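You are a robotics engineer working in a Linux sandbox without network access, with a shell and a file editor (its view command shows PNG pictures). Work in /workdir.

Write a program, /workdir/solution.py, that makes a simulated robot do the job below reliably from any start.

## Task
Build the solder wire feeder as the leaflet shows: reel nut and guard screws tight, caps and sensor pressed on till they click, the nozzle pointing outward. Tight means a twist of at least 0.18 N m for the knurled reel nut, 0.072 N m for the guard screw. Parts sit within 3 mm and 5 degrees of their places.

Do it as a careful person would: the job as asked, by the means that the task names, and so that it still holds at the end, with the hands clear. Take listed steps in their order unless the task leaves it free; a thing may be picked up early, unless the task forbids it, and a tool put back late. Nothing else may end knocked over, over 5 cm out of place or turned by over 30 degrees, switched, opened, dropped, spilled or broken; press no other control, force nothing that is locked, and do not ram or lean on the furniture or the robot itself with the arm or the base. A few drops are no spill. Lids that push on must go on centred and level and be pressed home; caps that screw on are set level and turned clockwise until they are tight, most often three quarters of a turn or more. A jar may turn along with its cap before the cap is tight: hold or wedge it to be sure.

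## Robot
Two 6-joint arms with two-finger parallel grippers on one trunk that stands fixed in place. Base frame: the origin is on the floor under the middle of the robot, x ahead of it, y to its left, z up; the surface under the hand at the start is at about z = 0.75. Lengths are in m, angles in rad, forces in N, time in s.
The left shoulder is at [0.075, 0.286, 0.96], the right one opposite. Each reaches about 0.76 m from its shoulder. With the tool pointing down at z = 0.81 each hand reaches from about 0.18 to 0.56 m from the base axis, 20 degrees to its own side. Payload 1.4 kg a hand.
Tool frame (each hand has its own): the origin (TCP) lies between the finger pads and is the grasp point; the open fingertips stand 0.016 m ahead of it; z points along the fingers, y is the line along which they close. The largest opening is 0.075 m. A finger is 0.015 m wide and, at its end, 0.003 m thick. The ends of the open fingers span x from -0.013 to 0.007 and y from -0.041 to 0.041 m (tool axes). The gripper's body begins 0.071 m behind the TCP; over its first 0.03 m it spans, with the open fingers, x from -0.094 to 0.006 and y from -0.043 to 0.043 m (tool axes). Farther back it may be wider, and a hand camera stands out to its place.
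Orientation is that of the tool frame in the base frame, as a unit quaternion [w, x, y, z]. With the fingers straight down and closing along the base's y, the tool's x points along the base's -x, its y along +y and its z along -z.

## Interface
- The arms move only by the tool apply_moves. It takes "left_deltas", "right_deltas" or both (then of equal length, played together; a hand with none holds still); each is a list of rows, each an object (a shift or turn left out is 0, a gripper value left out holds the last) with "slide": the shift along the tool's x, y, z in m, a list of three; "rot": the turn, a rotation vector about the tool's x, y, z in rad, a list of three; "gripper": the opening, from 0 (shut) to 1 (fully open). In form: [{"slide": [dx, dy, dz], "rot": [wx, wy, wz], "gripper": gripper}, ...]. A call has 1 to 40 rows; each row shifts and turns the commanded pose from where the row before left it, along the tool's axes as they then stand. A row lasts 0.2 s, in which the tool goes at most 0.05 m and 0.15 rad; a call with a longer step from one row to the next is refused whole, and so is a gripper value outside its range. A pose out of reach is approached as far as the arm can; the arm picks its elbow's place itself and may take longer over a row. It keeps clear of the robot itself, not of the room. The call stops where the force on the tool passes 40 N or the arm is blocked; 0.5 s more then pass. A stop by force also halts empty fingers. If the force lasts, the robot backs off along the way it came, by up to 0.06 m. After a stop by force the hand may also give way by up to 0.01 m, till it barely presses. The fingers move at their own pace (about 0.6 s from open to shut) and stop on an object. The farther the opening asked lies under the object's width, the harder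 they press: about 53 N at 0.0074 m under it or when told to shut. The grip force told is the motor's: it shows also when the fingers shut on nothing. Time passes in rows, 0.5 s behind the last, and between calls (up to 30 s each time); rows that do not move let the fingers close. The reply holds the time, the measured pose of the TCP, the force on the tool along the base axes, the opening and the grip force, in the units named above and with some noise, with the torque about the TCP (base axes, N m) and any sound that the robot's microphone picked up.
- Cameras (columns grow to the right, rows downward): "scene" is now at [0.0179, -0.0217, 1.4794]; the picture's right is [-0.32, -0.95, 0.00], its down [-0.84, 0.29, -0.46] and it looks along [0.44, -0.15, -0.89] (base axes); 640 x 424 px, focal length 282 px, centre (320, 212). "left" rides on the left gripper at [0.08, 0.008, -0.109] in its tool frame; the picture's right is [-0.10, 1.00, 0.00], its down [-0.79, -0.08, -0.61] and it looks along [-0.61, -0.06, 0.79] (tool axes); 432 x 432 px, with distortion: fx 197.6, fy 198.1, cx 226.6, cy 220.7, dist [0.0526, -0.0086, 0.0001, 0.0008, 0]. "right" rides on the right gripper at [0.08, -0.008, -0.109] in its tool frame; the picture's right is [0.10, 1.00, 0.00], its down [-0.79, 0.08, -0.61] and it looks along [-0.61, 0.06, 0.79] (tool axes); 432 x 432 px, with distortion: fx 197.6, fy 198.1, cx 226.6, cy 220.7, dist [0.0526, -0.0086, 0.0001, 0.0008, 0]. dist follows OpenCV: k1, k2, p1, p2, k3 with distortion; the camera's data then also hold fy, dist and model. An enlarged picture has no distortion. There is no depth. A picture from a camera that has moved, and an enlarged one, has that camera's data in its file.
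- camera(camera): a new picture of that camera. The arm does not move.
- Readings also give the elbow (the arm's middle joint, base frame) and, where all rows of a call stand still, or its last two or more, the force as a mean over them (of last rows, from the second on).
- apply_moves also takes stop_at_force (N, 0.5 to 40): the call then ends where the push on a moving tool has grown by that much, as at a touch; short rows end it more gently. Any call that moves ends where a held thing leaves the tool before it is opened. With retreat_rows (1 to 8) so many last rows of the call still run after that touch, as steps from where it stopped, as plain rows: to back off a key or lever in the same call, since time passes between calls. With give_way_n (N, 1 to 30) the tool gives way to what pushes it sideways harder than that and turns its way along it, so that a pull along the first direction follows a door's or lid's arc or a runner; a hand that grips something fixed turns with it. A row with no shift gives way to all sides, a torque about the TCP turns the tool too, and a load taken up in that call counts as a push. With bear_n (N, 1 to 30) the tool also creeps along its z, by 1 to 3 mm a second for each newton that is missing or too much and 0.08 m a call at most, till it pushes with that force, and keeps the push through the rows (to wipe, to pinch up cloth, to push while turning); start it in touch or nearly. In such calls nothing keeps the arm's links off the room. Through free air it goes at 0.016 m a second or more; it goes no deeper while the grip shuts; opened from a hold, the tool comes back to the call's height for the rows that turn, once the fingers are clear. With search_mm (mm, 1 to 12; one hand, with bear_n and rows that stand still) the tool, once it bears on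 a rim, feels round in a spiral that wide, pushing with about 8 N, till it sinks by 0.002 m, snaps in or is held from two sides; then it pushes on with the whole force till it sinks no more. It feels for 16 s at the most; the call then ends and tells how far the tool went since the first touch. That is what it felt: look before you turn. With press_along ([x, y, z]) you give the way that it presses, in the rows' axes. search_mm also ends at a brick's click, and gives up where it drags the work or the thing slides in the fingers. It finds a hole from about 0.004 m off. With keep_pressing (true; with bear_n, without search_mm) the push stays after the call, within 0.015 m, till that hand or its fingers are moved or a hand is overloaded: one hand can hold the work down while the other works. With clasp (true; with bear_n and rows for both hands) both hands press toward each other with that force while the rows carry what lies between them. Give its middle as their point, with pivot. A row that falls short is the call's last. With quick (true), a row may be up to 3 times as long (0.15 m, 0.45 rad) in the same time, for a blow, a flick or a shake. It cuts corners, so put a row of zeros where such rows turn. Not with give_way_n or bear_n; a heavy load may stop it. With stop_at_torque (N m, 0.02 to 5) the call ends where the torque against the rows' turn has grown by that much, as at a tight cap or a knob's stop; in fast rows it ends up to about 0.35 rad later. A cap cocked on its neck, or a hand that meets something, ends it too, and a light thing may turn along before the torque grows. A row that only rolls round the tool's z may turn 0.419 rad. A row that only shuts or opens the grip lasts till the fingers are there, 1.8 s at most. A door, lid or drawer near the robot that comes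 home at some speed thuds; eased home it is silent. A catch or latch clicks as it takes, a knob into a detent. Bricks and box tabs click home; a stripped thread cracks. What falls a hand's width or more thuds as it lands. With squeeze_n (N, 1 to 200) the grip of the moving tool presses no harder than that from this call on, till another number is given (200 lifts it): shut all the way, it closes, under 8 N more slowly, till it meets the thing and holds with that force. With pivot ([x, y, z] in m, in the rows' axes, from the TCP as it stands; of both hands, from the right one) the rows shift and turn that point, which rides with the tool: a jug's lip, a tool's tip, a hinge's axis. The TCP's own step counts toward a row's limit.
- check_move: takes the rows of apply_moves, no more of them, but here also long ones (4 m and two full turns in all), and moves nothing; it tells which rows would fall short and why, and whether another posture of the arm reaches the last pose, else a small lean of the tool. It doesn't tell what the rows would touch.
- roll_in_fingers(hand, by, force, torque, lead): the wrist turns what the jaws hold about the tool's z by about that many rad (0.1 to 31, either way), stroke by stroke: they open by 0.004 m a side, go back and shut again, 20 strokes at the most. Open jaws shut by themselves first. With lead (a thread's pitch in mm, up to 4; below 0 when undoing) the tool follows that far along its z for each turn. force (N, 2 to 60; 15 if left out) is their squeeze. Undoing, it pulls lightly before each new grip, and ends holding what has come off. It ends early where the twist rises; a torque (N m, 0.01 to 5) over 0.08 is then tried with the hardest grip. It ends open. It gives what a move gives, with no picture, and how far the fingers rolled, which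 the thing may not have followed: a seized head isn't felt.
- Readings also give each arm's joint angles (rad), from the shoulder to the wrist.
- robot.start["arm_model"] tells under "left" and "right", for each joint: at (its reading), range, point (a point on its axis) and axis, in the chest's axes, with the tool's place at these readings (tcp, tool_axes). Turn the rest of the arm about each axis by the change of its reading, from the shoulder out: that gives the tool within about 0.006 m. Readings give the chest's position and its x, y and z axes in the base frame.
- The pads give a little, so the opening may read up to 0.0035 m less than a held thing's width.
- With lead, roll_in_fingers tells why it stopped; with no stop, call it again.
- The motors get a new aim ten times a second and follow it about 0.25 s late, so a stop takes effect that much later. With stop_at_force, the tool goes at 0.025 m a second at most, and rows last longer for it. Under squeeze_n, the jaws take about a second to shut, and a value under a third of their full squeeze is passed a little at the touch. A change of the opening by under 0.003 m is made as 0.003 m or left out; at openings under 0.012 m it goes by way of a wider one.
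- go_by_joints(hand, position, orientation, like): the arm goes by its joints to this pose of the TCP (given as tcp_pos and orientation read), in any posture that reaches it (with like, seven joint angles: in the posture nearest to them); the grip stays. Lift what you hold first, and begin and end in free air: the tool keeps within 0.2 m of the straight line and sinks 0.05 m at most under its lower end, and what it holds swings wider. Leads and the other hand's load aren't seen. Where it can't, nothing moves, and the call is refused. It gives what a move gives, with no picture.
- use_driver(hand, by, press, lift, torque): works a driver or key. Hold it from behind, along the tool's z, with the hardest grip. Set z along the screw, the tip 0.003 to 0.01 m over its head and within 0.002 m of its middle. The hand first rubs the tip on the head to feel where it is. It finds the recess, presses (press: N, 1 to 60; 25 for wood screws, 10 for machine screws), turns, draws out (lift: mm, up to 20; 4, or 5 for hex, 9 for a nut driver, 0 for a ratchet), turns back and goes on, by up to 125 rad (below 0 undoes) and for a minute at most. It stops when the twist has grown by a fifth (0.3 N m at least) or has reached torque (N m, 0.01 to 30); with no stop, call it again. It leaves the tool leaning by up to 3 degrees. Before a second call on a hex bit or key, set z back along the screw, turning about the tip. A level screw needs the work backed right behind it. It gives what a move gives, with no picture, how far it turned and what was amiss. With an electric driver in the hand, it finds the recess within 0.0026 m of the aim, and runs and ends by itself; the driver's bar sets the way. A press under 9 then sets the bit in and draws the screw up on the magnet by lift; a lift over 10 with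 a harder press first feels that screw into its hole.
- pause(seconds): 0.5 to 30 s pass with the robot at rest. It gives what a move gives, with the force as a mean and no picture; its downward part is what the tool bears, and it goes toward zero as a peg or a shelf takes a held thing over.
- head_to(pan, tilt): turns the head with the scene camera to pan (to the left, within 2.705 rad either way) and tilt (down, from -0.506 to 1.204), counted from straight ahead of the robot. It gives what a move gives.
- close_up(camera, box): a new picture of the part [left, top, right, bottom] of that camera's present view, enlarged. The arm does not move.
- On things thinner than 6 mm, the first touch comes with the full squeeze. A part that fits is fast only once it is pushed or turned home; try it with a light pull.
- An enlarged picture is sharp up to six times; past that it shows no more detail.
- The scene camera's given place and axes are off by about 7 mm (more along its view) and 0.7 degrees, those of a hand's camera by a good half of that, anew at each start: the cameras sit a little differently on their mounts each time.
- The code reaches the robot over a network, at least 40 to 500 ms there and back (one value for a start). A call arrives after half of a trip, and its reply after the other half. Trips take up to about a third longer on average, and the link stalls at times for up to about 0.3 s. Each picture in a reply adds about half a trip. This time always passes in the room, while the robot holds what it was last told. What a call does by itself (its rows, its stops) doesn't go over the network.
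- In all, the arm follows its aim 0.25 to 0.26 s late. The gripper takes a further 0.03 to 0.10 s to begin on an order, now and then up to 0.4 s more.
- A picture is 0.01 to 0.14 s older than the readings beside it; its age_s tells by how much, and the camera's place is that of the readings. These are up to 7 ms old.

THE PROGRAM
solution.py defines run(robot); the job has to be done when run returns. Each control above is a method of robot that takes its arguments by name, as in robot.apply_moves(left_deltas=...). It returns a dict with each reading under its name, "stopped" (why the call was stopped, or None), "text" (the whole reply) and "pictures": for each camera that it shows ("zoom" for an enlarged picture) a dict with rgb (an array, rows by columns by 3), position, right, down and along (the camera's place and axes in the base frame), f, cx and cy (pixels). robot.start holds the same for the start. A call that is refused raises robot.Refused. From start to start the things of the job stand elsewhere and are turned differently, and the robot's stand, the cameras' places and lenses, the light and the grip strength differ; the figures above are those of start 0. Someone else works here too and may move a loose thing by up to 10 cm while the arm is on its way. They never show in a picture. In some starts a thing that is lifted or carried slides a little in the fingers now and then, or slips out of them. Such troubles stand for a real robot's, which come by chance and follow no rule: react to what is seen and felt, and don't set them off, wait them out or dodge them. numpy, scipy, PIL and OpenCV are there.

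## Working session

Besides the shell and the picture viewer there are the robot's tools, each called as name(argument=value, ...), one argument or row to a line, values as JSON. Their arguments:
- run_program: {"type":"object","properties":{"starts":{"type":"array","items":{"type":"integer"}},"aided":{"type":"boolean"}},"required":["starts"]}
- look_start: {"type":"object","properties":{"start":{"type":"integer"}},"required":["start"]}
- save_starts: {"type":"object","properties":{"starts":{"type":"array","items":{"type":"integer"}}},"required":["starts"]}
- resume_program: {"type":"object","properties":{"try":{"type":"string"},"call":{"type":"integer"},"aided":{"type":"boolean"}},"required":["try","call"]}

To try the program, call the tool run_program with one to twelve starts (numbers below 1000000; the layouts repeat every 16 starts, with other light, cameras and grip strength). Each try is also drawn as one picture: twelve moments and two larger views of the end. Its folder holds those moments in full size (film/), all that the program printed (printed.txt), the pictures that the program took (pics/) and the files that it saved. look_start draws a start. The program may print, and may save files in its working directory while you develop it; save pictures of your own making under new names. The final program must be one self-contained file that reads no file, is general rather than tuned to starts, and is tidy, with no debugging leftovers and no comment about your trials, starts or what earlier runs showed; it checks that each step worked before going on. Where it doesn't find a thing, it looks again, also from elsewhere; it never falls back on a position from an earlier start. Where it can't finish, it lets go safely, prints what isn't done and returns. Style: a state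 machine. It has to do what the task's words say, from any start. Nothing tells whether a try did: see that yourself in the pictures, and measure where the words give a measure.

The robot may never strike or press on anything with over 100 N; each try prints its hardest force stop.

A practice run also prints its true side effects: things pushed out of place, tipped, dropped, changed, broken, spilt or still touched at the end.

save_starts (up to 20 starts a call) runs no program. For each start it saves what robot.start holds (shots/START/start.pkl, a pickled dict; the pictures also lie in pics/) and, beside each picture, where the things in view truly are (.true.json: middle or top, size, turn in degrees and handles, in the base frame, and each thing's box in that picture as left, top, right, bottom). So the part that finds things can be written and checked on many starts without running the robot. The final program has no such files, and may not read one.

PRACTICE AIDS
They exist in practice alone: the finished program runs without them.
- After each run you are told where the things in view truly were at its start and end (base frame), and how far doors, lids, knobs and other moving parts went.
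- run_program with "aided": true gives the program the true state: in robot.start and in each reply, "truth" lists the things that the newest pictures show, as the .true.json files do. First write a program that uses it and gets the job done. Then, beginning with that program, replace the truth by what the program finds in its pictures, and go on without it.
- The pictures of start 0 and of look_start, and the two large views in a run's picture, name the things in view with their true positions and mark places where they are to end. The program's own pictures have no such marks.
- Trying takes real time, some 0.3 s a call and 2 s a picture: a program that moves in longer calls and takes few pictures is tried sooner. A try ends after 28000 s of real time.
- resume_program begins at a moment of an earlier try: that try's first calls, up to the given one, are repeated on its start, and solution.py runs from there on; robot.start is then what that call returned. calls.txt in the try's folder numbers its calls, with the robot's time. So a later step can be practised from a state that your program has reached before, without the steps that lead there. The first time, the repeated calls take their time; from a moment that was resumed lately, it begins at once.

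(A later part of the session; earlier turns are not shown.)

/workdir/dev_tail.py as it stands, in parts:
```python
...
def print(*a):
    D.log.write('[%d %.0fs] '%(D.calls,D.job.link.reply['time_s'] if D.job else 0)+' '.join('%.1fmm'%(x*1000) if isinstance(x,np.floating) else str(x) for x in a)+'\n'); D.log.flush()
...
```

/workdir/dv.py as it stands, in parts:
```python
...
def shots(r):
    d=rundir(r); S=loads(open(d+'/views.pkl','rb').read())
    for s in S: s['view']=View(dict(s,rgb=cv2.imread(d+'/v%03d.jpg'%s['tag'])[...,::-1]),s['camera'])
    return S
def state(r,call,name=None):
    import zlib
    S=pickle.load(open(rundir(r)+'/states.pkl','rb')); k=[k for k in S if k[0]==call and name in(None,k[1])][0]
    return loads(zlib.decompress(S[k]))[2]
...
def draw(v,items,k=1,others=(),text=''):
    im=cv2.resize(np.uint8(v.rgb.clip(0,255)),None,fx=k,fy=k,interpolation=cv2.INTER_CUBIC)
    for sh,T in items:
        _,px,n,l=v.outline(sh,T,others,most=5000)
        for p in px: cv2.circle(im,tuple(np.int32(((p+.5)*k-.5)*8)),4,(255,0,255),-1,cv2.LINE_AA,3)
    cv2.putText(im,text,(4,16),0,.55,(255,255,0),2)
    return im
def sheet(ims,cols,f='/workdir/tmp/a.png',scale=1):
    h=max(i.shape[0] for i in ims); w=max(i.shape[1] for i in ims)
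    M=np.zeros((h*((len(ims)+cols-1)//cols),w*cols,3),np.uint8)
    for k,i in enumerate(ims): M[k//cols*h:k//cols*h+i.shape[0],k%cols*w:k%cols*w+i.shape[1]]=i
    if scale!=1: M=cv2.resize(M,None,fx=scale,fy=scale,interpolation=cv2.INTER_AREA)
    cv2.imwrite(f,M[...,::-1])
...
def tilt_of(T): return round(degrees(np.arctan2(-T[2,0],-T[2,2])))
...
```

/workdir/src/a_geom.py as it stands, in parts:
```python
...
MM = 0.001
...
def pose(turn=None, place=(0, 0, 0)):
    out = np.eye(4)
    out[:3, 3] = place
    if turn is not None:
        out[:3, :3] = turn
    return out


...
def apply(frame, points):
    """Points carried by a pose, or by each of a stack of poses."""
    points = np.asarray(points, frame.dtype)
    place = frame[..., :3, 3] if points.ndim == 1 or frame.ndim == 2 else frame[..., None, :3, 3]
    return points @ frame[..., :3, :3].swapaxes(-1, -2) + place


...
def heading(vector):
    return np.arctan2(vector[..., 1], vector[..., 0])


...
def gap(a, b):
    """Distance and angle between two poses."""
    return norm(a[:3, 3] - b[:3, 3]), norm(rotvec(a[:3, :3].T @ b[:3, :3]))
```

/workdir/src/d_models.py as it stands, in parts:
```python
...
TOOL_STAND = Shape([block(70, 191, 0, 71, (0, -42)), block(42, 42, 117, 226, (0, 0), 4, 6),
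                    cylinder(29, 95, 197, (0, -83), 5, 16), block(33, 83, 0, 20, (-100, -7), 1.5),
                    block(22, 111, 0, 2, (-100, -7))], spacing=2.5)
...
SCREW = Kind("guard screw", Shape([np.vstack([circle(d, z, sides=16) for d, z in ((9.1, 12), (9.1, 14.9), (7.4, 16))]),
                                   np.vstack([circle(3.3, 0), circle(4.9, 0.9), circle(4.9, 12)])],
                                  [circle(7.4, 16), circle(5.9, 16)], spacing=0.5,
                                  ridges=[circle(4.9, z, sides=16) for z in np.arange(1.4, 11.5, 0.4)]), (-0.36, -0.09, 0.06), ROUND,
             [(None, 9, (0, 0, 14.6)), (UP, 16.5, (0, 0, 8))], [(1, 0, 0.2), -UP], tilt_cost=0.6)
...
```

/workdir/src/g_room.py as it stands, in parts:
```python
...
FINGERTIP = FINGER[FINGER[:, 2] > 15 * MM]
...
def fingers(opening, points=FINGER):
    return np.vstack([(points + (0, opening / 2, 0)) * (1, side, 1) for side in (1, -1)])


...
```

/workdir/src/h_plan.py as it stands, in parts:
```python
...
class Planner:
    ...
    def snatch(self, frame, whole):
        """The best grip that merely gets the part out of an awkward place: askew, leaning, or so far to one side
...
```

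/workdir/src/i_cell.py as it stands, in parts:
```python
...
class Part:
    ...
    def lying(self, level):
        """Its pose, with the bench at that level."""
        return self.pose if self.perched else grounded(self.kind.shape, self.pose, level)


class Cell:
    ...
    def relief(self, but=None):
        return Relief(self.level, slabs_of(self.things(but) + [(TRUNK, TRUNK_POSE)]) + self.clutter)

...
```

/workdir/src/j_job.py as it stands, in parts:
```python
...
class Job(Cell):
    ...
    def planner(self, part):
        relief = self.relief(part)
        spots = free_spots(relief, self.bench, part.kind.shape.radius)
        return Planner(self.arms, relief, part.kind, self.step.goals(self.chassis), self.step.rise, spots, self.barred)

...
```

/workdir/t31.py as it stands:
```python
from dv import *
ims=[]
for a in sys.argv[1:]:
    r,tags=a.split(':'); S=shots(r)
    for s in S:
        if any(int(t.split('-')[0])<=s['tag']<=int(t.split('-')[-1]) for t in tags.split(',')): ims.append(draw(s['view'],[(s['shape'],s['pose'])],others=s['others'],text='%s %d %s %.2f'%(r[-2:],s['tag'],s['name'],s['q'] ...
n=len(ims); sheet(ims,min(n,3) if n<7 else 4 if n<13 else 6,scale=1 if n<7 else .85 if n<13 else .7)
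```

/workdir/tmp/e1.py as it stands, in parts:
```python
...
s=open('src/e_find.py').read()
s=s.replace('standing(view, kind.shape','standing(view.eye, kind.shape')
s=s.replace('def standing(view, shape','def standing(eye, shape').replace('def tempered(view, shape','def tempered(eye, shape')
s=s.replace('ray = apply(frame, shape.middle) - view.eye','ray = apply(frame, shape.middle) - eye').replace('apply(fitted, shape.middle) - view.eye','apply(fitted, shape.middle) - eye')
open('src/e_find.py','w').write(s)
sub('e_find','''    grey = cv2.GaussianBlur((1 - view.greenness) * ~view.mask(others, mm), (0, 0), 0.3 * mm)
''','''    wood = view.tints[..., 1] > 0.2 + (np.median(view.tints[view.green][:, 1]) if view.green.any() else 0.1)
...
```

run_program(
  starts=[86,79,81,83],
  aided=true,
)

```text
start 86: the program ran to its end; ended at 804 s after 364 calls; force stops 0; side effects: sf screw1 is still touched; picture: runs/041_start86/film.png
truly, at the start (base frame, m): feeder chassis middle [0.56, -0.227, 0.806], turned 125.0 degrees; brake disc middle [0.554, 0.08, 0.754], turned -107.0 degrees; solder wire reel middle [0.44, 0.046, 0.768], turned 127.0 degrees; reel collar middle [0.467, 0.122, 0.755], turned 167.0 degrees; drive roller middle [0.373, -0.179, 0.756], turned 31.0 degrees; pinch roller middle [0.327, -0.286, 0.756], turned -45.0 degrees; inlet guide middle [0.624, -0.033, 0.764], turned 176.0 degrees; outlet nozzle middle [0.667, 0.111, 0.764], turned 169.0 degrees; roller guard middle [0.4, -0.537, 0.754], turned 140.0 degrees; knurled reel nut middle [0.356, -0.115, 0.757], turned -168.0 degrees; roller cap middle [0.412, -0.365, 0.755], turned -82.0 degrees; roller cap middle [0.405, -0.309, 0.755], turned 14.0 degrees; wire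 sensor middle [0.412, -0.062, 0.758], turned 57.0 degrees; guard screw middle [0.469, -0.487, 0.753], turned 119.0 degrees; guard screw middle [0.562, -0.451, 0.753], turned 154.0 degrees; electric cross screwdriver middle [0.614, -0.42, 0.909], turned -90.0 degrees
truly, at the end (base frame, m): feeder chassis middle [0.56, -0.227, 0.806], turned 125.0 degrees; brake disc middle [0.554, 0.08, 0.754], turned -107.0 degrees; solder wire reel middle [0.44, 0.046, 0.768], turned 127.0 degrees; reel collar middle [0.467, 0.122, 0.755], turned 167.0 degrees; drive roller middle [0.373, -0.179, 0.756], turned 31.0 degrees; pinch roller middle [0.544, -0.182, 0.806], turned 83.0 degrees; inlet guide middle [0.624, -0.033, 0.764], turned 176.0 degrees; outlet nozzle middle [0.667, 0.111, 0.764], turned 169.0 degrees; knurled reel nut middle [0.356, -0.115, 0.757], turned -168.0 degrees; roller cap middle [0.544, -0.182, 0.817], turned -31.0 degrees; roller cap middle [0.537, -0.25, 0.801], turned 19.0 degrees; wire sensor middle [0.412, -0.062, 0.758], turned 57.0 degrees; guard screw middle [0.231, -0.025, 1.147], turned -135.0 degrees; guard screw middle [0.57, -0.424, 0.753], turned 123.0 degrees
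truly, parts that move: way bar (green end pushed in: it drives in; red: o slides from -5 (shut) to 5 (open) mm: 5 at the start, 5 to 5 on the way, 5 at the end; electric cross screwdriver shaft turns from 0 (shut) to 360 (open) degrees: -0 at the start, -0 to -0 on the way, -0 at the end
[] left 1 calls 364 sim 803s real 1123s

start 79: the program ran to its end; ended at 809 s after 430 calls; force stops 0; side effects: none; picture: runs/041_start79/film.png
truly, at the start (base frame, m): feeder chassis middle [0.454, -0.034, 0.806], turned -90.0 degrees; brake disc middle [0.413, 0.32, 0.754], turned -156.0 degrees; solder wire reel middle [0.488, 0.219, 0.768], turned -16.0 degrees; reel collar middle [0.403, 0.164, 0.755], turned 115.0 degrees; drive roller middle [0.31, -0.192, 0.756], turned -165.0 degrees; pinch roller middle [0.381, -0.232, 0.756], turned 38.0 degrees; inlet guide middle [0.539, 0.285, 0.764], turned 41.0 degrees; outlet nozzle middle [0.315, -0.073, 0.764], turned 39.0 degrees; roller guard middle [0.312, -0.346, 0.754], turned 123.0 degrees; knurled reel nut middle [0.296, 0.071, 0.757], turned -43.0 degrees; roller cap middle [0.564, 0.042, 0.755], turned -45.0 degrees; wire sensor middle [0.268, 0.143, 0.758], turned -75.0 degrees; guard screw middle [0.577, -0.14, 0.753], turned -167.0 degrees; guard screw middle [0.413, -0.4, 0.753], turned -97.0 degrees; cross screwdriver middle [0.565, -0.353, 0.851], turned -90.0 degrees; electric cross screwdriver middle [0.564, -0.27, 0.909], turned -90.0 degrees
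truly, at the end (base frame, m): feeder chassis middle [0.454, -0.034, 0.806], turned -90.0 degrees; brake disc middle [0.413, 0.32, 0.754], turned -156.0 degrees; solder wire reel middle [0.488, 0.219, 0.768], turned -16.0 degrees; reel collar middle [0.403, 0.164, 0.755], turned 115.0 degrees; drive roller middle [0.31, -0.192, 0.756], turned -165.0 degrees; inlet guide middle [0.539, 0.285, 0.764], turned 41.0 degrees; outlet nozzle middle [0.318, -0.068, 0.764], turned 41.0 degrees; roller guard middle [0.456, -0.081, 0.833], turned -91.0 degrees; knurled reel nut middle [0.296, 0.071, 0.757], turned -43.0 degrees; wire sensor middle [0.268, 0.143, 0.758], turned -75.0 degrees; guard screw middle [0.577, -0.14, 0.753], turned -167.0 degrees
truly, parts that move: electric cross screwdriver shaft turns from 0 (shut) to 360 (open) degrees: -0 at the start, -0 to -0 on the way, -0 at the end
[] left 2 calls 430 sim 806s real 1286s

start 81: the program ran to its end; ended at 766 s after 422 calls; force stops 0; side effects: none; picture: runs/041_start81/film.png
truly, at the start (base frame, m): feeder chassis middle [0.465, -0.18, 0.806], turned 81.0 degrees; brake disc middle [0.677, -0.137, 0.754], turned 67.0 degrees; solder wire reel middle [0.686, 0.119, 0.768], turned -75.0 degrees; reel collar middle [0.35, -0.238, 0.755], turned -167.0 degrees; drive roller middle [0.367, -0.494, 0.756], turned -8.0 degrees; pinch roller middle [0.53, -0.524, 0.756], turned -30.0 degrees; inlet guide middle [0.639, -0.248, 0.764], turned -133.0 degrees; outlet nozzle middle [0.592, -0.033, 0.764], turned -91.0 degrees; roller guard middle [0.435, -0.414, 0.754], turned -90.0 degrees; knurled reel nut middle [0.402, -0.016, 0.757], turned 50.0 degrees; roller cap middle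 [0.575, -0.54, 0.755], turned -172.0 degrees; roller cap middle [0.72, -0.204, 0.755], turned 130.0 degrees; wire sensor middle [0.459, 0.102, 0.758], turned -141.0 degrees; guard screw middle [0.422, -0.348, 0.753], turned 155.0 degrees; guard screw middle [0.567, -0.343, 0.753], turned 168.0 degrees; electric cross screwdriver middle [0.664, -0.42, 0.909], turned -90.0 degrees
truly, at the end (base frame, m): feeder chassis middle [0.465, -0.18, 0.806], turned 81.0 degrees; brake disc middle [0.626, -0.179, 0.754], turned 66.0 degrees; solder wire reel middle [0.686, 0.119, 0.768], turned -75.0 degrees; reel collar middle [0.35, -0.238, 0.755], turned -167.0 degrees; drive roller middle [0.367, -0.494, 0.756], turned -8.0 degrees; pinch roller middle [0.484, -0.137, 0.806], turned 11.0 degrees; inlet guide middle [0.639, -0.248, 0.764], turned -133.0 degrees; outlet nozzle middle [0.592, -0.033, 0.764], turned -91.0 degrees; roller guard middle [0.475, -0.137, 0.833], turned 79.0 degrees; knurled reel nut middle [0.402, -0.016, 0.757], turned 50.0 degrees; roller cap middle [0.434, -0.181, 0.801], turned 151.0 degrees; wire sensor middle [0.459, 0.102, 0.758], turned -141.0 degrees; guard screw middle [0.422, -0.348, 0.753], turned 155.0 degrees; guard screw middle [0.513, -0.145, 0.837], turned 105.0 degrees
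truly, parts that move: way bar (green end pushed in: it drives in; red: o slides from -5 (shut) to 5 (open) mm: 5 at the start, 5 to 5 on the way, 5 at the end; electric cross screwdriver shaft turns from 0 (shut) to 360 (open) degrees: -0 at the start, -0 to -0 on the way, -0 at the end
[] left 0 calls 422 sim 766s real 1303s

start 83: the program ran to its end; ended at 523 s after 260 calls; force stops 0; side effects: none; picture: runs/041_start83/film.png
truly, at the start (base frame, m): feeder chassis middle [0.445, -0.145, 0.806], turned -1.0 degrees; brake disc middle [0.354, 0.034, 0.754], turned 12.0 degrees; solder wire reel middle [0.484, 0.037, 0.768], turned 86.0 degrees; reel collar middle [0.359, -0.037, 0.755], turned -1.0 degrees; drive roller middle [0.296, -0.375, 0.756], turned -90.0 degrees; pinch roller middle [0.494, -0.229, 0.756], turned 65.0 degrees; inlet guide middle [0.456, 0.246, 0.764], turned -26.0 degrees; outlet nozzle middle [0.539, 0.154, 0.764], turned 64.0 degrees; roller guard middle [0.241, -0.409, 0.754], turned -5.0 degrees; knurled reel nut middle [0.269, -0.009, 0.757], turned 165.0 degrees; roller cap middle [0.362, -0.265, 0.755], turned -124.0 degrees; roller cap middle [0.422, -0.433, 0.755], turned -102.0 degrees; wire sensor middle [0.368, 0.105, 0.758], turned 51.0 degrees; guard screw middle [0.224, -0.17, 0.753], turned 109.0 degrees; guard screw middle [0.413, 0.051, 0.753], turned 123.0 degrees; electric cross screwdriver middle [0.514, -0.32, 0.909], turned -90.0 degrees
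truly, at the end (base frame, m): feeder chassis middle [0.445, -0.145, 0.806], turned -1.0 degrees; brake disc middle [0.354, 0.034, 0.754], turned 12.0 degrees; solder wire reel middle [0.484, 0.037, 0.768], turned 86.0 degrees; reel collar middle [0.359, -0.037, 0.755], turned -1.0 degrees; drive roller middle [0.296, -0.375, 0.756], turned -90.0 degrees; pinch roller middle [0.49, -0.158, 0.806], turned -162.0 degrees; inlet guide middle [0.456, 0.246, 0.764], turned -26.0 degrees; outlet nozzle middle [0.539, 0.154, 0.764], turned 64.0 degrees; roller guard middle [0.491, -0.146, 0.83], turned 179.0 degrees; knurled reel nut middle [0.269, -0.009, 0.757], turned 165.0 degrees; roller cap middle [0.442, -0.116, 0.801], turned -48.0 degrees; wire sensor middle [0.368, 0.105, 0.758], turned 51.0 degrees; guard screw middle [0.224, -0.17, 0.753], turned 109.0 degrees; guard screw middle [0.49, -0.182, 0.835], turned 141.0 degrees; cross screwdriver middle [0.515, -0.403, 0.851], turned -90.0 degrees; electric cross screwdriver middle [0.514, -0.32, 0.909], turned -90.0 degrees
truly, parts that move: electric cross screwdriver shaft turns from 0 (shut) to 360 (open) degrees: -0 at the start, -0 to -0 on the way, -0 at the end; way bar (green end pushed in: it drives in; red: o slides from -5 (shut) to 5 (open) mm: 5 at the start, 5 to 5 on the way, 5 at the end
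[] left 0 calls 260 sim 522s real 776s
```

```bash
cd /workdir; for s in 86 79 81 83; do echo "== $s"; python lg.py 041_start$s | cut -c1-600; done
```

```text
== 86
 SURVEY@6 S
29 52s pinch roller 0.6 r20>20 lying0.00@32 lying0.00@32 lying0.00@34 lying0.00@34 DOUBT@34 SURVEY@34 S
45 82s pinch roller 0.6 r20>20 e[0.3 -0.1 0.2] I
66 137s roller cap 0.6 r20>20 e[0.5 0.5 -1] LOST@83 SURVEY@83 S
94 176s roller cap 0.5 r20>20 {stopped in row 5 (right hand): the held thing left the tool@105} REPLAN@105 LOST@105 SURVEY@105 S
116 218s roller cap 0.5 r20>20 e[1.1 -0.1 -0.4] I snap18
140 278s guard 0.5 r10>10 e[-0.9 0.2 -0.2] seat0.27/1.5 seat0.29/2.4 TRUE [45.9 4 -30] tilt 180 yaw 4 GONE@163 SURVEY@163 ['guard'] S
177 360s guard 0.7 r8>20 DOUBT@181 SURVEY@181 ['guard'] S
195 412s guard 0.8 r10>10 e[-0.3 0.1 0.1] I seat0.73/2.9 TRUE [0 -0.5 3] tilt 180 yaw 0 lying0.38@214
214 468s guard screw 9.3 r44>0 SNATCH 32 lying0.14@216 lying0.09@216 lying0.00@222 lying0.00@222 MISS@225
230 512s guard screw 10.5 r44>0 SNATCH 29 lying0.16@232 lying0.12@232 lying0.00@237 lying0.00@237 MISS@240 lying0.22@245 lying0.02@245 DOUBT@245 SURVEY@245 S
258 575s guard screw 11.1 r44>0 SNATCH 45 lying0.20@260 lying0.14@260 lying0.00@266 lying0.00@266 MISS@268
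273 616s guard screw 13.4 r44>0 SNATCH 36 lying0.47@275 lying0.16@275
275 626s guard screw 13.0 r44>0 SNATCH 23 lying0.47@277 lying0.16@277 lying0.00@283 lying0.00@283 MISS@285 DOUBT@288 SURVEY@288 S lying0.44@301 lying0.29@301 DOUBT@301 SURVEY@301 S
312 690s guard screw 3.9 r20>20 stage [368.6 -392.3] lying0.48@319
331 740s guard screw 1.1 r-30>49 lying0.39@339 P[0 0.1 -1.4] seat0.72/3.6 REPLAN@349 e[-0.4 -0.5 0.7] I d0.1 P[-0.2 0 0]
== 79
 SURVEY@6 S
31 51s pinch roller 0.2 r0>0 e[0.1 -0.5 -0.1] I
55 101s roller cap 1.3 l28>28 e[0.5 0.6 -0.5] LOST@76 SURVEY@76 S
87 146s roller cap 3.6 r20>20 e[0.6 0 -1.2] I snap18
112 202s guard 0.4 r10>10 e[0.2 0.2 0.2] seat0.28/1 seat0.27/1.3 TRUE [47 -5 -30] tilt 180 yaw -1 GONE@134 SURVEY@134 ['guard'] S
151 287s guard 0.3 r-6>0 MISS@157
160 319s guard 0.6 r11>10
162 323s guard 1.0 r20>20 e[0.6 -0.5 -0.1] I e[1 -0.1 -0.2] I seat0.70/3.5 TRUE [1 1 3] tilt 180 yaw 0
187 361s guard screw 2.2 r40>-39 MISS@197
200 386s guard screw 3.7 r35>-44
202 388s guard screw 3.0 r28>-51 lying0.58@209 lying0.41@209 P[1.4 0.2 -1] e[-0.5 0.9 0.4] I d1.9 d1.9 d1.9 P[-0.2 0 0] REPLAN@238 SET_ASIDE@242 TRUE [2 2 3] tilt 180 yaw 0
251 486s guard screw 1.8 r-20>59 P[0.5 0 -1.2] REPLAN@266 e[0.4 0.9 0.4] I d-0.1 P[-0.1 0 0.2] e[0 0.2 -0.3] I d-0.1 P[0.2 0 0.3] e[-0.1 0.5 -0.5] I d-0.1 P[0.3 0 0] e[0.1 0 -0.2] I d1.1 P[0.2 0 0.6] e[-0.4 0.4 0.2] I d1.0 P[0.3 0 0] e[0.3 0.1 0.2] I d1.1 SET_ASIDE@341
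348 672s guard screw 1.7 r-20>59 lying0.40@355 P[0.8 0 0.4] SET_ASIDE@368 TRUE [1 2 3] tilt 180 yaw -1
377 723s guard screw 1.4 r-20>59 P[0.2 0 -0.1] e[-0.4 0.8 0.6] I d0.0 P[0.1 0 0.1] SET_ASIDE@410 seat0.74/10.9 TRUE [1 2 3] tilt 180 yaw -1 GONE@419 SURVEY@419
== 81
 SURVEY@6 S
31 48s pinch roller 0.5 r20>20 e[1 -0.7 -1.3] I
57 102s roller cap 2.5 r44>44 e[1.3 -0.5 0.4] LOST@76 SURVEY@76 S
87 137s roller cap 0.9 r28>28 e[1.3 -0.3 -1.2] I snap18
113 194s guard 0.2 r0>0 e[1.8 -0.9 -0.4] seat0.24/0 seat0.28/2.2 TRUE [49.7 3 -30] tilt 180 yaw -2 GONE@136 SURVEY@136 ['guard'] S
150 262s guard 0.6 r10>10 e[1.7 -0.4 0.3] I seat0.68/2.8 TRUE [0.4 1.3 3] tilt 180 yaw 0
170 305s guard screw 3.4 r-10>69 lying0.36@177 P[1.5 0.2 -1.8] e[0 0 -0] I seat0.68/3.3 d2.1 seat0.72/3.1 d2.2 seat0.73/3.8 d2.2 P[0.4 -0.1 0.3] SET_ASIDE@211 TRUE [1.7 -0.5 3] tilt 180 yaw 0 GONE@220 SURVEY@220 ['guard'] S
234 424s guard 0.3 r8>10 e[1 0.1 -0.1] I seat0.73/2.8 TRUE [1.7 -0.5 3] tilt 180 yaw 0 GONE@254 SURVEY@254 ['guard'] S
268 497s guard 0.3 r10>10 e[1.5 0.1 0.2] I seat0.71/2.7 TRUE [-0.6 1.1 3] tilt 180 yaw 0
287 538s guard screw 1.2 r-30>49 lying0.45@289 lying0.47@296 lying0.26@296 P[5 0.5 -6.9] REPLAN@304 e[-0.2 0.2 -0.4] I d0.7 P[0.3 -0.1 -0.3] REPLAN@317 e[0.4 0.4 -0.4] I d0.4 P[0.3 -0.1 0] e[0.3 0.1 -1.3] I d2.2 P[0.3 0 -0.2] REPLAN@345 e[0 0.6 -1.4] I d-0.1 P[0.1 0 0.5] e[0.2 -0.1 -1.4] I d-0.2 P[0.3 0 0] e[0.4 0.4 -1.1] I d-0.1 SET_ASIDE@383
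390 716s guard screw 1.4 r-10>69 lying0.59@397 lying0.30@397 P[0.9 0 -0.3] e[-0.2 -0.4 -0.1] I seat0.67/2.5 d2.1 seat0.68/2.4 d3.1 seat0.65/-4.2 TRUE [-3.9 -5.9 7] tilt 31 yaw -6 The feeder is built.
== 83
 SURVEY@6 S
29 46s pinch roller 8.0 r38>0 SNATCH 13 SET_ASIDE@39
46 96s pinch roller 0.1 r0>0 e[0.5 -0.2 -0.2] I
69 131s roller cap 0.1 r0>0 e[1.3 -0.1 -0.6] LOST@87 SURVEY@87 S
98 172s roller cap 0.4 r0>0 e[0.4 0.1 0.1] I snap18 seat0.69/-0.5
121 228s guard 0.4 r0>0
123 239s guard 1.3 r-10>-10 e[-1 -0.3 -0.2] seat0.26/0.5 seat0.24/8.6 TRUE [26 0.3 -11] tilt 90 yaw 0 GONE@146 SURVEY@146 ['guard'] S
160 312s guard 0.7 r12>10 MISS@167
170 346s guard 1.6 r38>35 DOUBT@176 SURVEY@176 ['guard'] S
190 380s guard 0.6 r4>10
192 400s guard 1.8 r10>10 e[0.1 -0.5 -0.3] I
211 427s guard screw 2.0 l-10>69 lying0.57@219 lying0.30@219 P[1.4 0.3 -1] e[0.2 -0.8 -0.3] I d0.5 P[0.4 0 0.4] REPLAN@243 e[-0.4 -0.4 -0.5] I d2.8 TRUE [-0.4 -0.2 5] tilt 0 yaw 7 The feeder is built.
```

```bash
cd /workdir && python lg.py 041_start86 212 312 | cut -c1-170 | grep -v "cpu\|stock" | head -90; OMP_NUM_THREADS=1 python t31.py 041_start86:214-301
```

```text
212 seated 0.73 [0.3 -0.4 2.9] [-0.1 -0.7 0]
212 truth-seat [0 -0.5 3] tilt 180 yaw 0
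212 INSPECT 
214 lying guard screw 0.61 [-1.9 -1.1 0] [0 0 3.5]
214 lying guard screw 0.38 [0.7 1.3 0] [0 0 -0]
214 PICK guard screw [562 -458.7 752.4] cost 9.3 right tilt 44>0 SNATCH 32
216 lying guard screw 0.14 [8.6 4.7 0] [0 0 125.3]
216 lying guard screw 0.09 [6.8 4.7 0] [0 0 -0]
220 touch -0.3mm -1.3mm [-3.8 0.6 3.8]
222 lying guard screw 0.00 [-58 -13.7 0] [0 0 0]
222 lying guard screw 0.00 [-62.6 -12.6 0] [0 0 0]
225 MISS 
228 INSPECT 
230 lying guard screw 0.65 [-0.3 3 0] [0 0 -53]
230 PICK guard screw [558.7 -450.1 752.4] cost 10.5 right tilt 44>0 SNATCH 29
232 lying guard screw 0.16 [4.3 0.6 0] [0 0 -101.5]
232 lying guard screw 0.12 [7 1.5 0] [0 0 -0]
235 touch -0.3mm -1.3mm [-2 -1.1 3.4]
237 lying guard screw 0.00 [-66.8 9 0] [0 0 -0]
237 lying guard screw 0.00 [-71 10.6 0] [0 0 0]
240 MISS 
243 INSPECT 
245 lying guard screw 0.22 [-5 15.7 0] [0 0 98.7]
245 lying guard screw 0.02 [7.9 -5.2 0] [0 0 -0]
245 DOUBT 
245 SURVEY 
256 TAKE_STOCK 
256 SEARCH 
256 INSPECT 
258 lying guard screw 0.73 [-2.4 -2 0] [0 0 -1.8]
258 PICK guard screw [557.8 -433.2 752.4] cost 11.1 right tilt 44>0 SNATCH 45
260 lying guard screw 0.20 [10.4 3.2 0] [0 0 136.7]
260 lying guard screw 0.14 [8.1 3.5 0] [0 0 0]
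264 touch -0.4mm -1.4mm [-1 -0.2 3.8]
266 lying guard screw 0.00 [-57.4 -2.9 0] [0 0 -0]
266 lying guard screw 0.00 [-61.5 -1 0] [0 0 0]
268 MISS 
271 INSPECT 
273 lying guard screw 0.72 [3.1 1.7 0] [0 0 -43.2]
273 PICK guard screw [560.4 -426.5 752.4] cost 13.4 right tilt 44>0 SNATCH 36
275 lying guard screw 0.47 [0.1 -3.4 0] [0 0 -13.2]
275 lying guard screw 0.16 [-1.8 -0.9 0] [0 0 -0]
275 PICK guard screw [561.1 -428.1 752.4] cost 13.0 right tilt 44>0 SNATCH 23
277 lying guard screw 0.47 [0 0 0] [0 0 -3.5]
277 lying guard screw 0.16 [-1.7 2.9 0] [0 0 0]
281 touch -1.5mm -2.5mm [-5.3 0.1 7.4]
283 lying guard screw 0.00 [4.4 2.8 0] [0 0 -99.8]
283 lying guard screw 0.00 [-6.9 -7.4 0] [0 0 0]
285 MISS 
288 DOUBT 
288 SURVEY 
299 TAKE_STOCK 
299 SEARCH 
299 INSPECT 
301 lying guard screw 0.44 [-20.6 4.2 0] [0 0 8]
301 lying guard screw 0.29 [-21.2 2.9 0] [0 0 -0]
301 DOUBT 
301 SURVEY 
312 TAKE_STOCK 
312 SEARCH 
312 PICK guard screw [466.9 -486.4 751.4] cost 3.9 right tilt 20>20 stage [368.6 -392.3]
```

View /workdir/tmp/a.png

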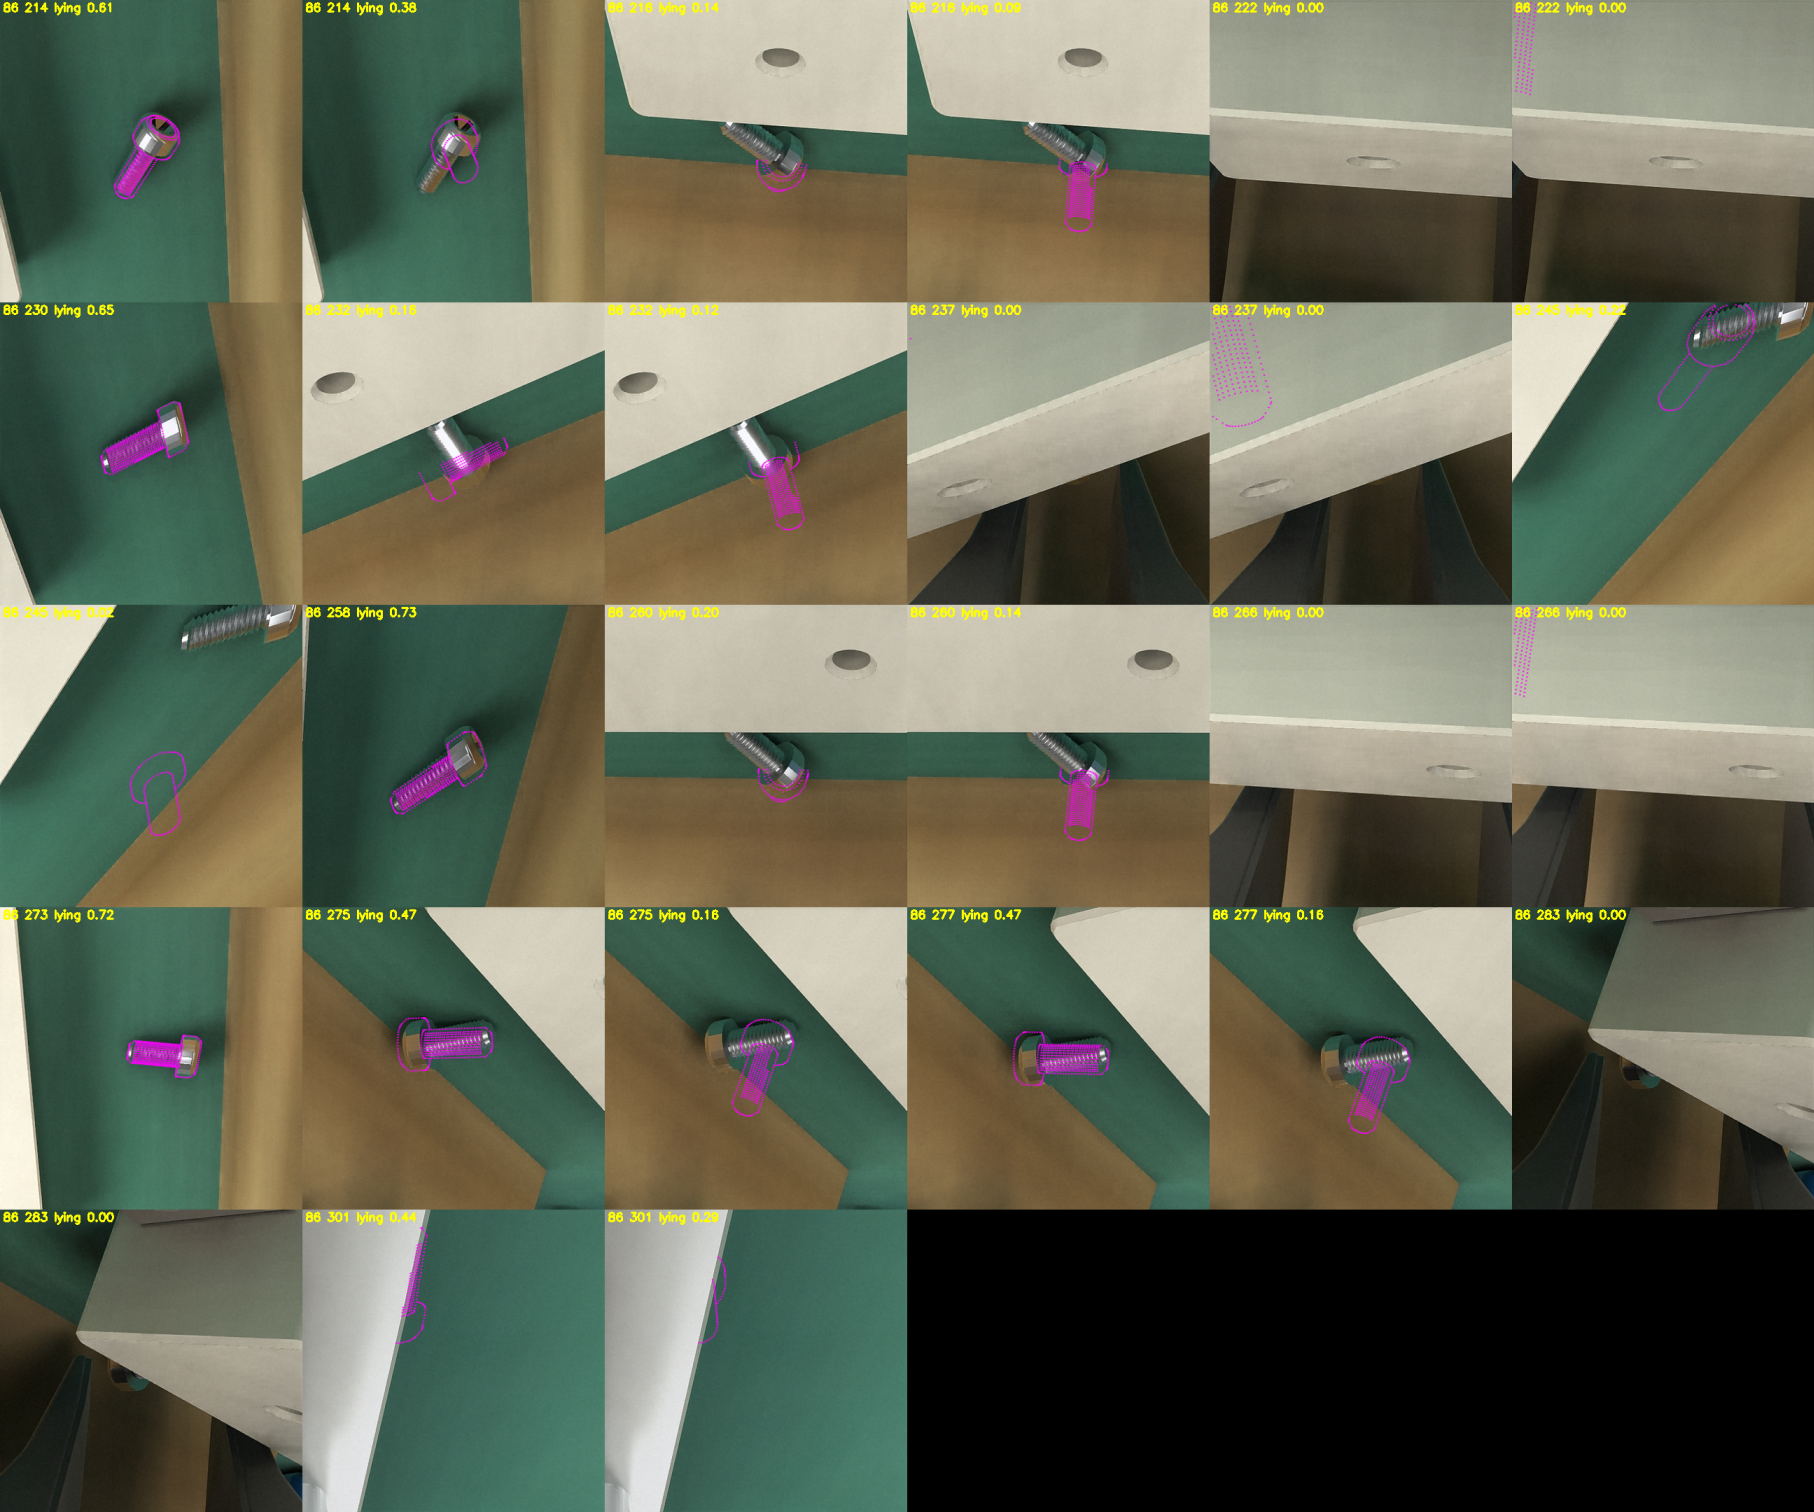

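```bash
cd /workdir && export OMP_NUM_THREADS=1 && cat > t62.py <<'EOF'
from dv import *
import time
for call in (214,230,258,273):
    job=state('041_start86',call,'pick'); p=job.part; m=job.move
    def show(m,tag):
        if m.cost==np.inf: print(tag,'inf'); return
        T=p.lying(job.level)@m.approach; a=p.pose[:3,2]
        print(call,tag,'cost %.1f w%.1f'%(m.cost,m.width*1000),'tilt',tilt_of(T),'az %.0f'%degrees(heading(T[:3,2])),'axis %.0f'%degrees(heading(a)),'lean %.0f'%degrees(np.arcsin(T[2,1])),'askew',m.askew is not None and round(degrees(gap(m.askew,m.grip)[1])),'tips %.1f'%((apply(T,fingers(m.opening,FINGERTIP))[:,2].min()-job.level)*1000), (inv(job.stand)@p.pose)[:3,3]*1000)
    show(m,'was')
    old=SCREW.holds
    for z in (3,4.5):
        SCREW.holds=[(None,.0049,np.array((0,0,z))*MM)]
        t=time.time(); show(job.planner(p).snatch(p.lying(job.level),job.relief()),'shank %g'%z)
    SCREW.holds=old[1:]; show(job.planner(p).snatch(p.lying(job.level),job.relief()),'ends')
    SCREW.holds=old
S=[s for s in shots('041_start86') if s['tag'] in(214,216,232,275) and s['name']=='lying'][::2]
sheet([draw(s['view'],[(TOOL_STAND,job.stand),(SCREW.shape,s['start'])],text=str(s['tag'])) for s in S],4)
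EOF
python t62.py
```

```text
214 was cost 9.3 w38.5 tilt 44 az -3 axis 54 lean 0 askew 33 tips 1.9 [-57.8 -38.8   2.8]
214 shank 3 cost 7.6 w13.9 tilt 44 az 15 axis 54 lean 2 askew 41 tips 1.1 [-57.8 -38.8   2.8]
214 shank 4.5 cost 7.7 w26.9 tilt 44 az 11 axis 54 lean -2 askew 41 tips 0.9 [-57.8 -38.8   2.8]
214 ends cost 8.9 w25.5 tilt 44 az -2 axis 54 lean 1 askew 33 tips 1.4 [-57.8 -38.8   2.8]
230 was cost 10.5 w6.0 tilt 44 az -2 axis 1 lean 20 askew 29 tips 0.9 [-61.1 -30.1   2.7]
230 shank 3 cost 7.1 w13.9 tilt 44 az 18 axis 1 lean 0 askew 17 tips 3.3 [-61.1 -30.1   2.7]
230 shank 4.5 cost 6.9 w13.9 tilt 44 az 17 axis 1 lean -2 askew 19 tips 1.2 [-61.1 -30.1   2.7]
230 ends cost 13.4 w13.5 tilt 44 az 54 axis 1 lean -12 askew 27 tips 1.1 [-61.1 -30.1   2.7]
258 was cost 11.1 w25.5 tilt 44 az -15 axis 32 lean -2 askew 45 tips 1.1 [-62.  -13.2   2.6]
258 shank 3 cost 7.2 w13.9 tilt 44 az -1 axis 32 lean -2 askew 31 tips 0.9 [-62.  -13.2   2.6]
258 shank 4.5 cost 7.0 w13.9 tilt 44 az 20 axis 32 lean 4 askew 17 tips 1.2 [-62.  -13.2   2.6]
258 ends cost 10.7 w18.5 tilt 44 az -12 axis 32 lean 1 askew 46 tips 2.2 [-62.  -13.2   2.6]
273 was cost 13.4 w13.5 tilt 44 az 31 axis -11 lean -14 askew 36 tips 0.8 [-59.4  -6.5   2.5]
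273 shank 3 cost 8.7 w13.9 tilt 44 az 8 axis -11 lean 0 askew 19 tips 1.9 [-59.4  -6.5   2.5]
273 shank 4.5 cost 8.7 w13.9 tilt 44 az 8 axis -11 lean 0 askew 19 tips 1.9 [-59.4  -6.5   2.5]
273 ends cost 13.1 w13.5 tilt 44 az 32 axis -11 lean -14 askew 35 tips 0.8 [-59.4  -6.5   2.5]
```

View /workdir/tmp/a.png

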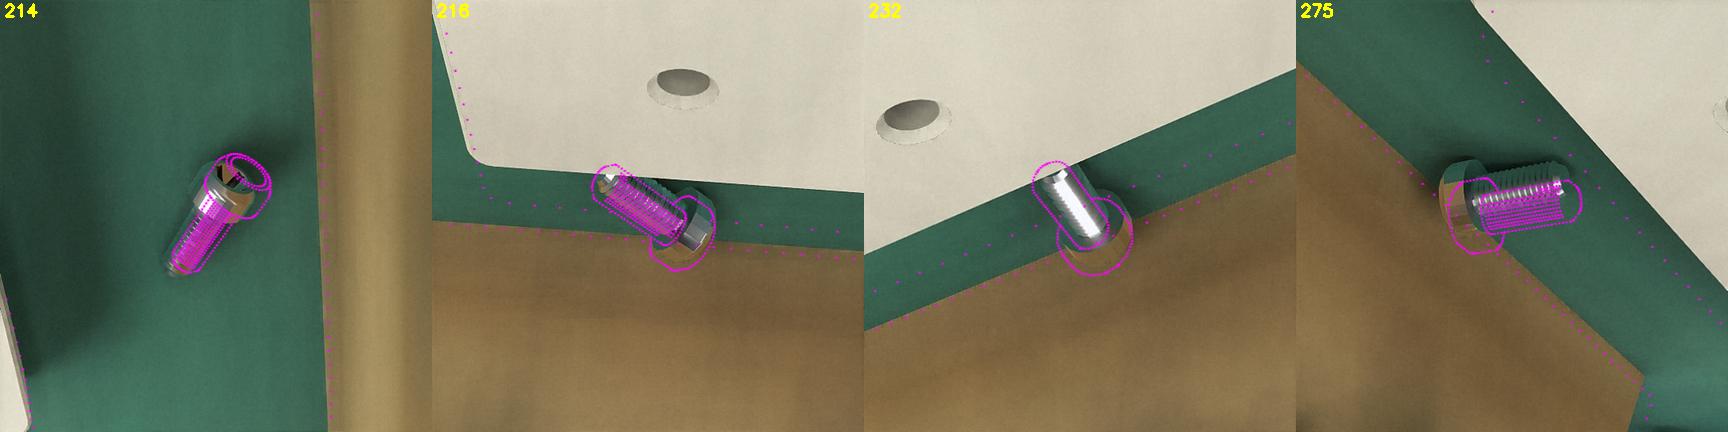

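```bash
cd /workdir && export OMP_NUM_THREADS=1; python lg.py 041_start79 145 166 | cut -c1-200 | grep -v "cpu\|stock"; python lg.py 041_start83 157 196 | cut -c1-200 | grep -v "cpu\|stock"; python lg.py 041_start86 175 182 | cut -c1-200 | grep -v "cpu\|stock"; python lg.py 041_start83 87 99 | cut -c1-200 | grep -v "cpu"; python t31.py 041_start79:150-154 041_start83:159-176 041_start86:176-181
```

```text
145 TAKE_STOCK 
145 SEARCH_CHASSIS 
147 chassis right 0.87 2662 [0.9 4.2 0] [0.1 0.2 0.1]
148 perched guard 0.18 [79.5 -2.8 83.3] [-8.4 0.5 179.4] (array([0.1, 0 , 0.1]), 180, -1.0)
148 SEARCH_CHASSIS 
150 chassis right 0.87 2132 [0.8 1 0] [-0.1 0.1 0]
151 perched guard 0.75 [98.9 -2.2 54] [9.7 -1.5 -179.6] (array([0.1, 0 , 0.1]), 180, -1.0)
151 SEARCH_CHASSIS 
151 SEARCH 
151 PICK guard [457.1 -127.4 802.8] cost 0.3 right tilt -6>0 mount
153 perched guard 0.71 [95.5 -6.4 54.1] [-7.9 -1.9 178.6] (array([0.1, 0 , 0.1]), 180, -1.0)
157 MISS 
160 PICK guard [452.9 -124.2 803] cost 0.6 right tilt 11>10 mount
162 perched guard 0.82 [91.7 -16.5 45.7] [0.1 0.9 179.6] (array([0.1, 0 , 0.1]), 180, 0.0)
162 PICK guard [442.7 -120.5 794.6] cost 1.0 right tilt 20>20 mount
164 perched guard 0.74 [92.1 -16.3 45.7] [-1 -1.4 -179.9] (array([0.1, 0 , 0.1]), 180, 0.0)

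157 TAKE_STOCK 
157 SEARCH_CHASSIS 
159 chassis right 0.82 2073 [0.3 -1.3 0.2] [0 0 -0.2]
160 perched guard 0.63 [69.2 -0.6 70.1] [14.3 1.8 26.4] (array([0.1, 0 , 0.1]), 90, 0.0)
160 SEARCH_CHASSIS 
160 SEARCH 
160 PICK guard [508.2 -142.5 819.7] cost 0.7 right tilt 12>10 mount
162 perched guard 0.52 [65.9 0.6 68.9] [22.9 3.4 30.7] (array([0.1, 0 , 0.1]), 90, 0.0)
167 settle 3 False [-3 1 6.5] [1.7 0.6 -0.7]
167 MISS 
170 PICK guard [504.8 -141.3 818.4] cost 1.6 right tilt 38>35 mount
174 perched guard 0.27 [52.2 -0.4 70.9] [26.9 2.4 35] (array([0.1, 0 , 0.1]), 0, -11.0)
174 INSPECT 
176 perched guard 0.19 [58 -5.2 74.3] [20.4 8.3 33.3] (array([0.1, 0 , 0.1]), 0, -11.0)
176 DOUBT 
176 SURVEY 
187 TAKE_STOCK 
187 SEARCH_CHASSIS 
189 chassis right 0.79 2045 [0 0 -0.4] [0 0 -0.3]
190 perched guard 0.60 [69.8 -12.5 60.2] [9 -15.6 178.2] (array([0.1, 0 , 0.1]), 0, -11.0)
190 SEARCH_CHASSIS 
190 SEARCH 
190 PICK guard [508.8 -154.4 809.6] cost 0.6 right tilt 4>10 mount
192 perched guard 0.99 [83.9 -8.3 44.8] [-0.6 0.1 168.5] (array([0.1, 0 , 0.1]), 0, -11.0)
192 PICK guard [522.9 -150.4 794.2] cost 1.8 right tilt 10>10 mount
194 perched guard 0.99 [83.2 -6 46.2] [-0.7 0 168.9] (array([0.1, 0 , 0.1]), 0, -11.0)

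176 chassis right 0.83 1840 [-0.2 -0.3 -1] [0.1 -0.3 -0.3]
177 perched guard 0.65 [78.3 12.6 56.8] [5.5 -11.8 8] (array([0.1, 0 , 0.1]), 180, 4.0)
177 SEARCH_CHASSIS 
177 SEARCH 
177 PICK guard [510.5 -170.1 805.7] cost 0.7 right tilt 8>20 mount
179 perched guard 0.30 [92.3 6.8 54.3] [6.2 -13.2 9.3] (array([0.1, 0 , 0.1]), 180, 4.0)
179 INSPECT 
181 perched guard 0.29 [81.7 19.3 62.1] [6.2 -6.8 4.4] (array([0.1, 0 , 0.1]), 180, 4.0)
181 DOUBT 
181 SURVEY 

87 LOST 
87 SURVEY 
98 TAKE_STOCK 
98 stock 3 missing []
98 SEARCH_CHASSIS 
98 SEARCH 
98 stock 3 missing []
98 PICK roller cap [422.1 -431.9 750.1] cost 0.4 right tilt 0>0 mount
```

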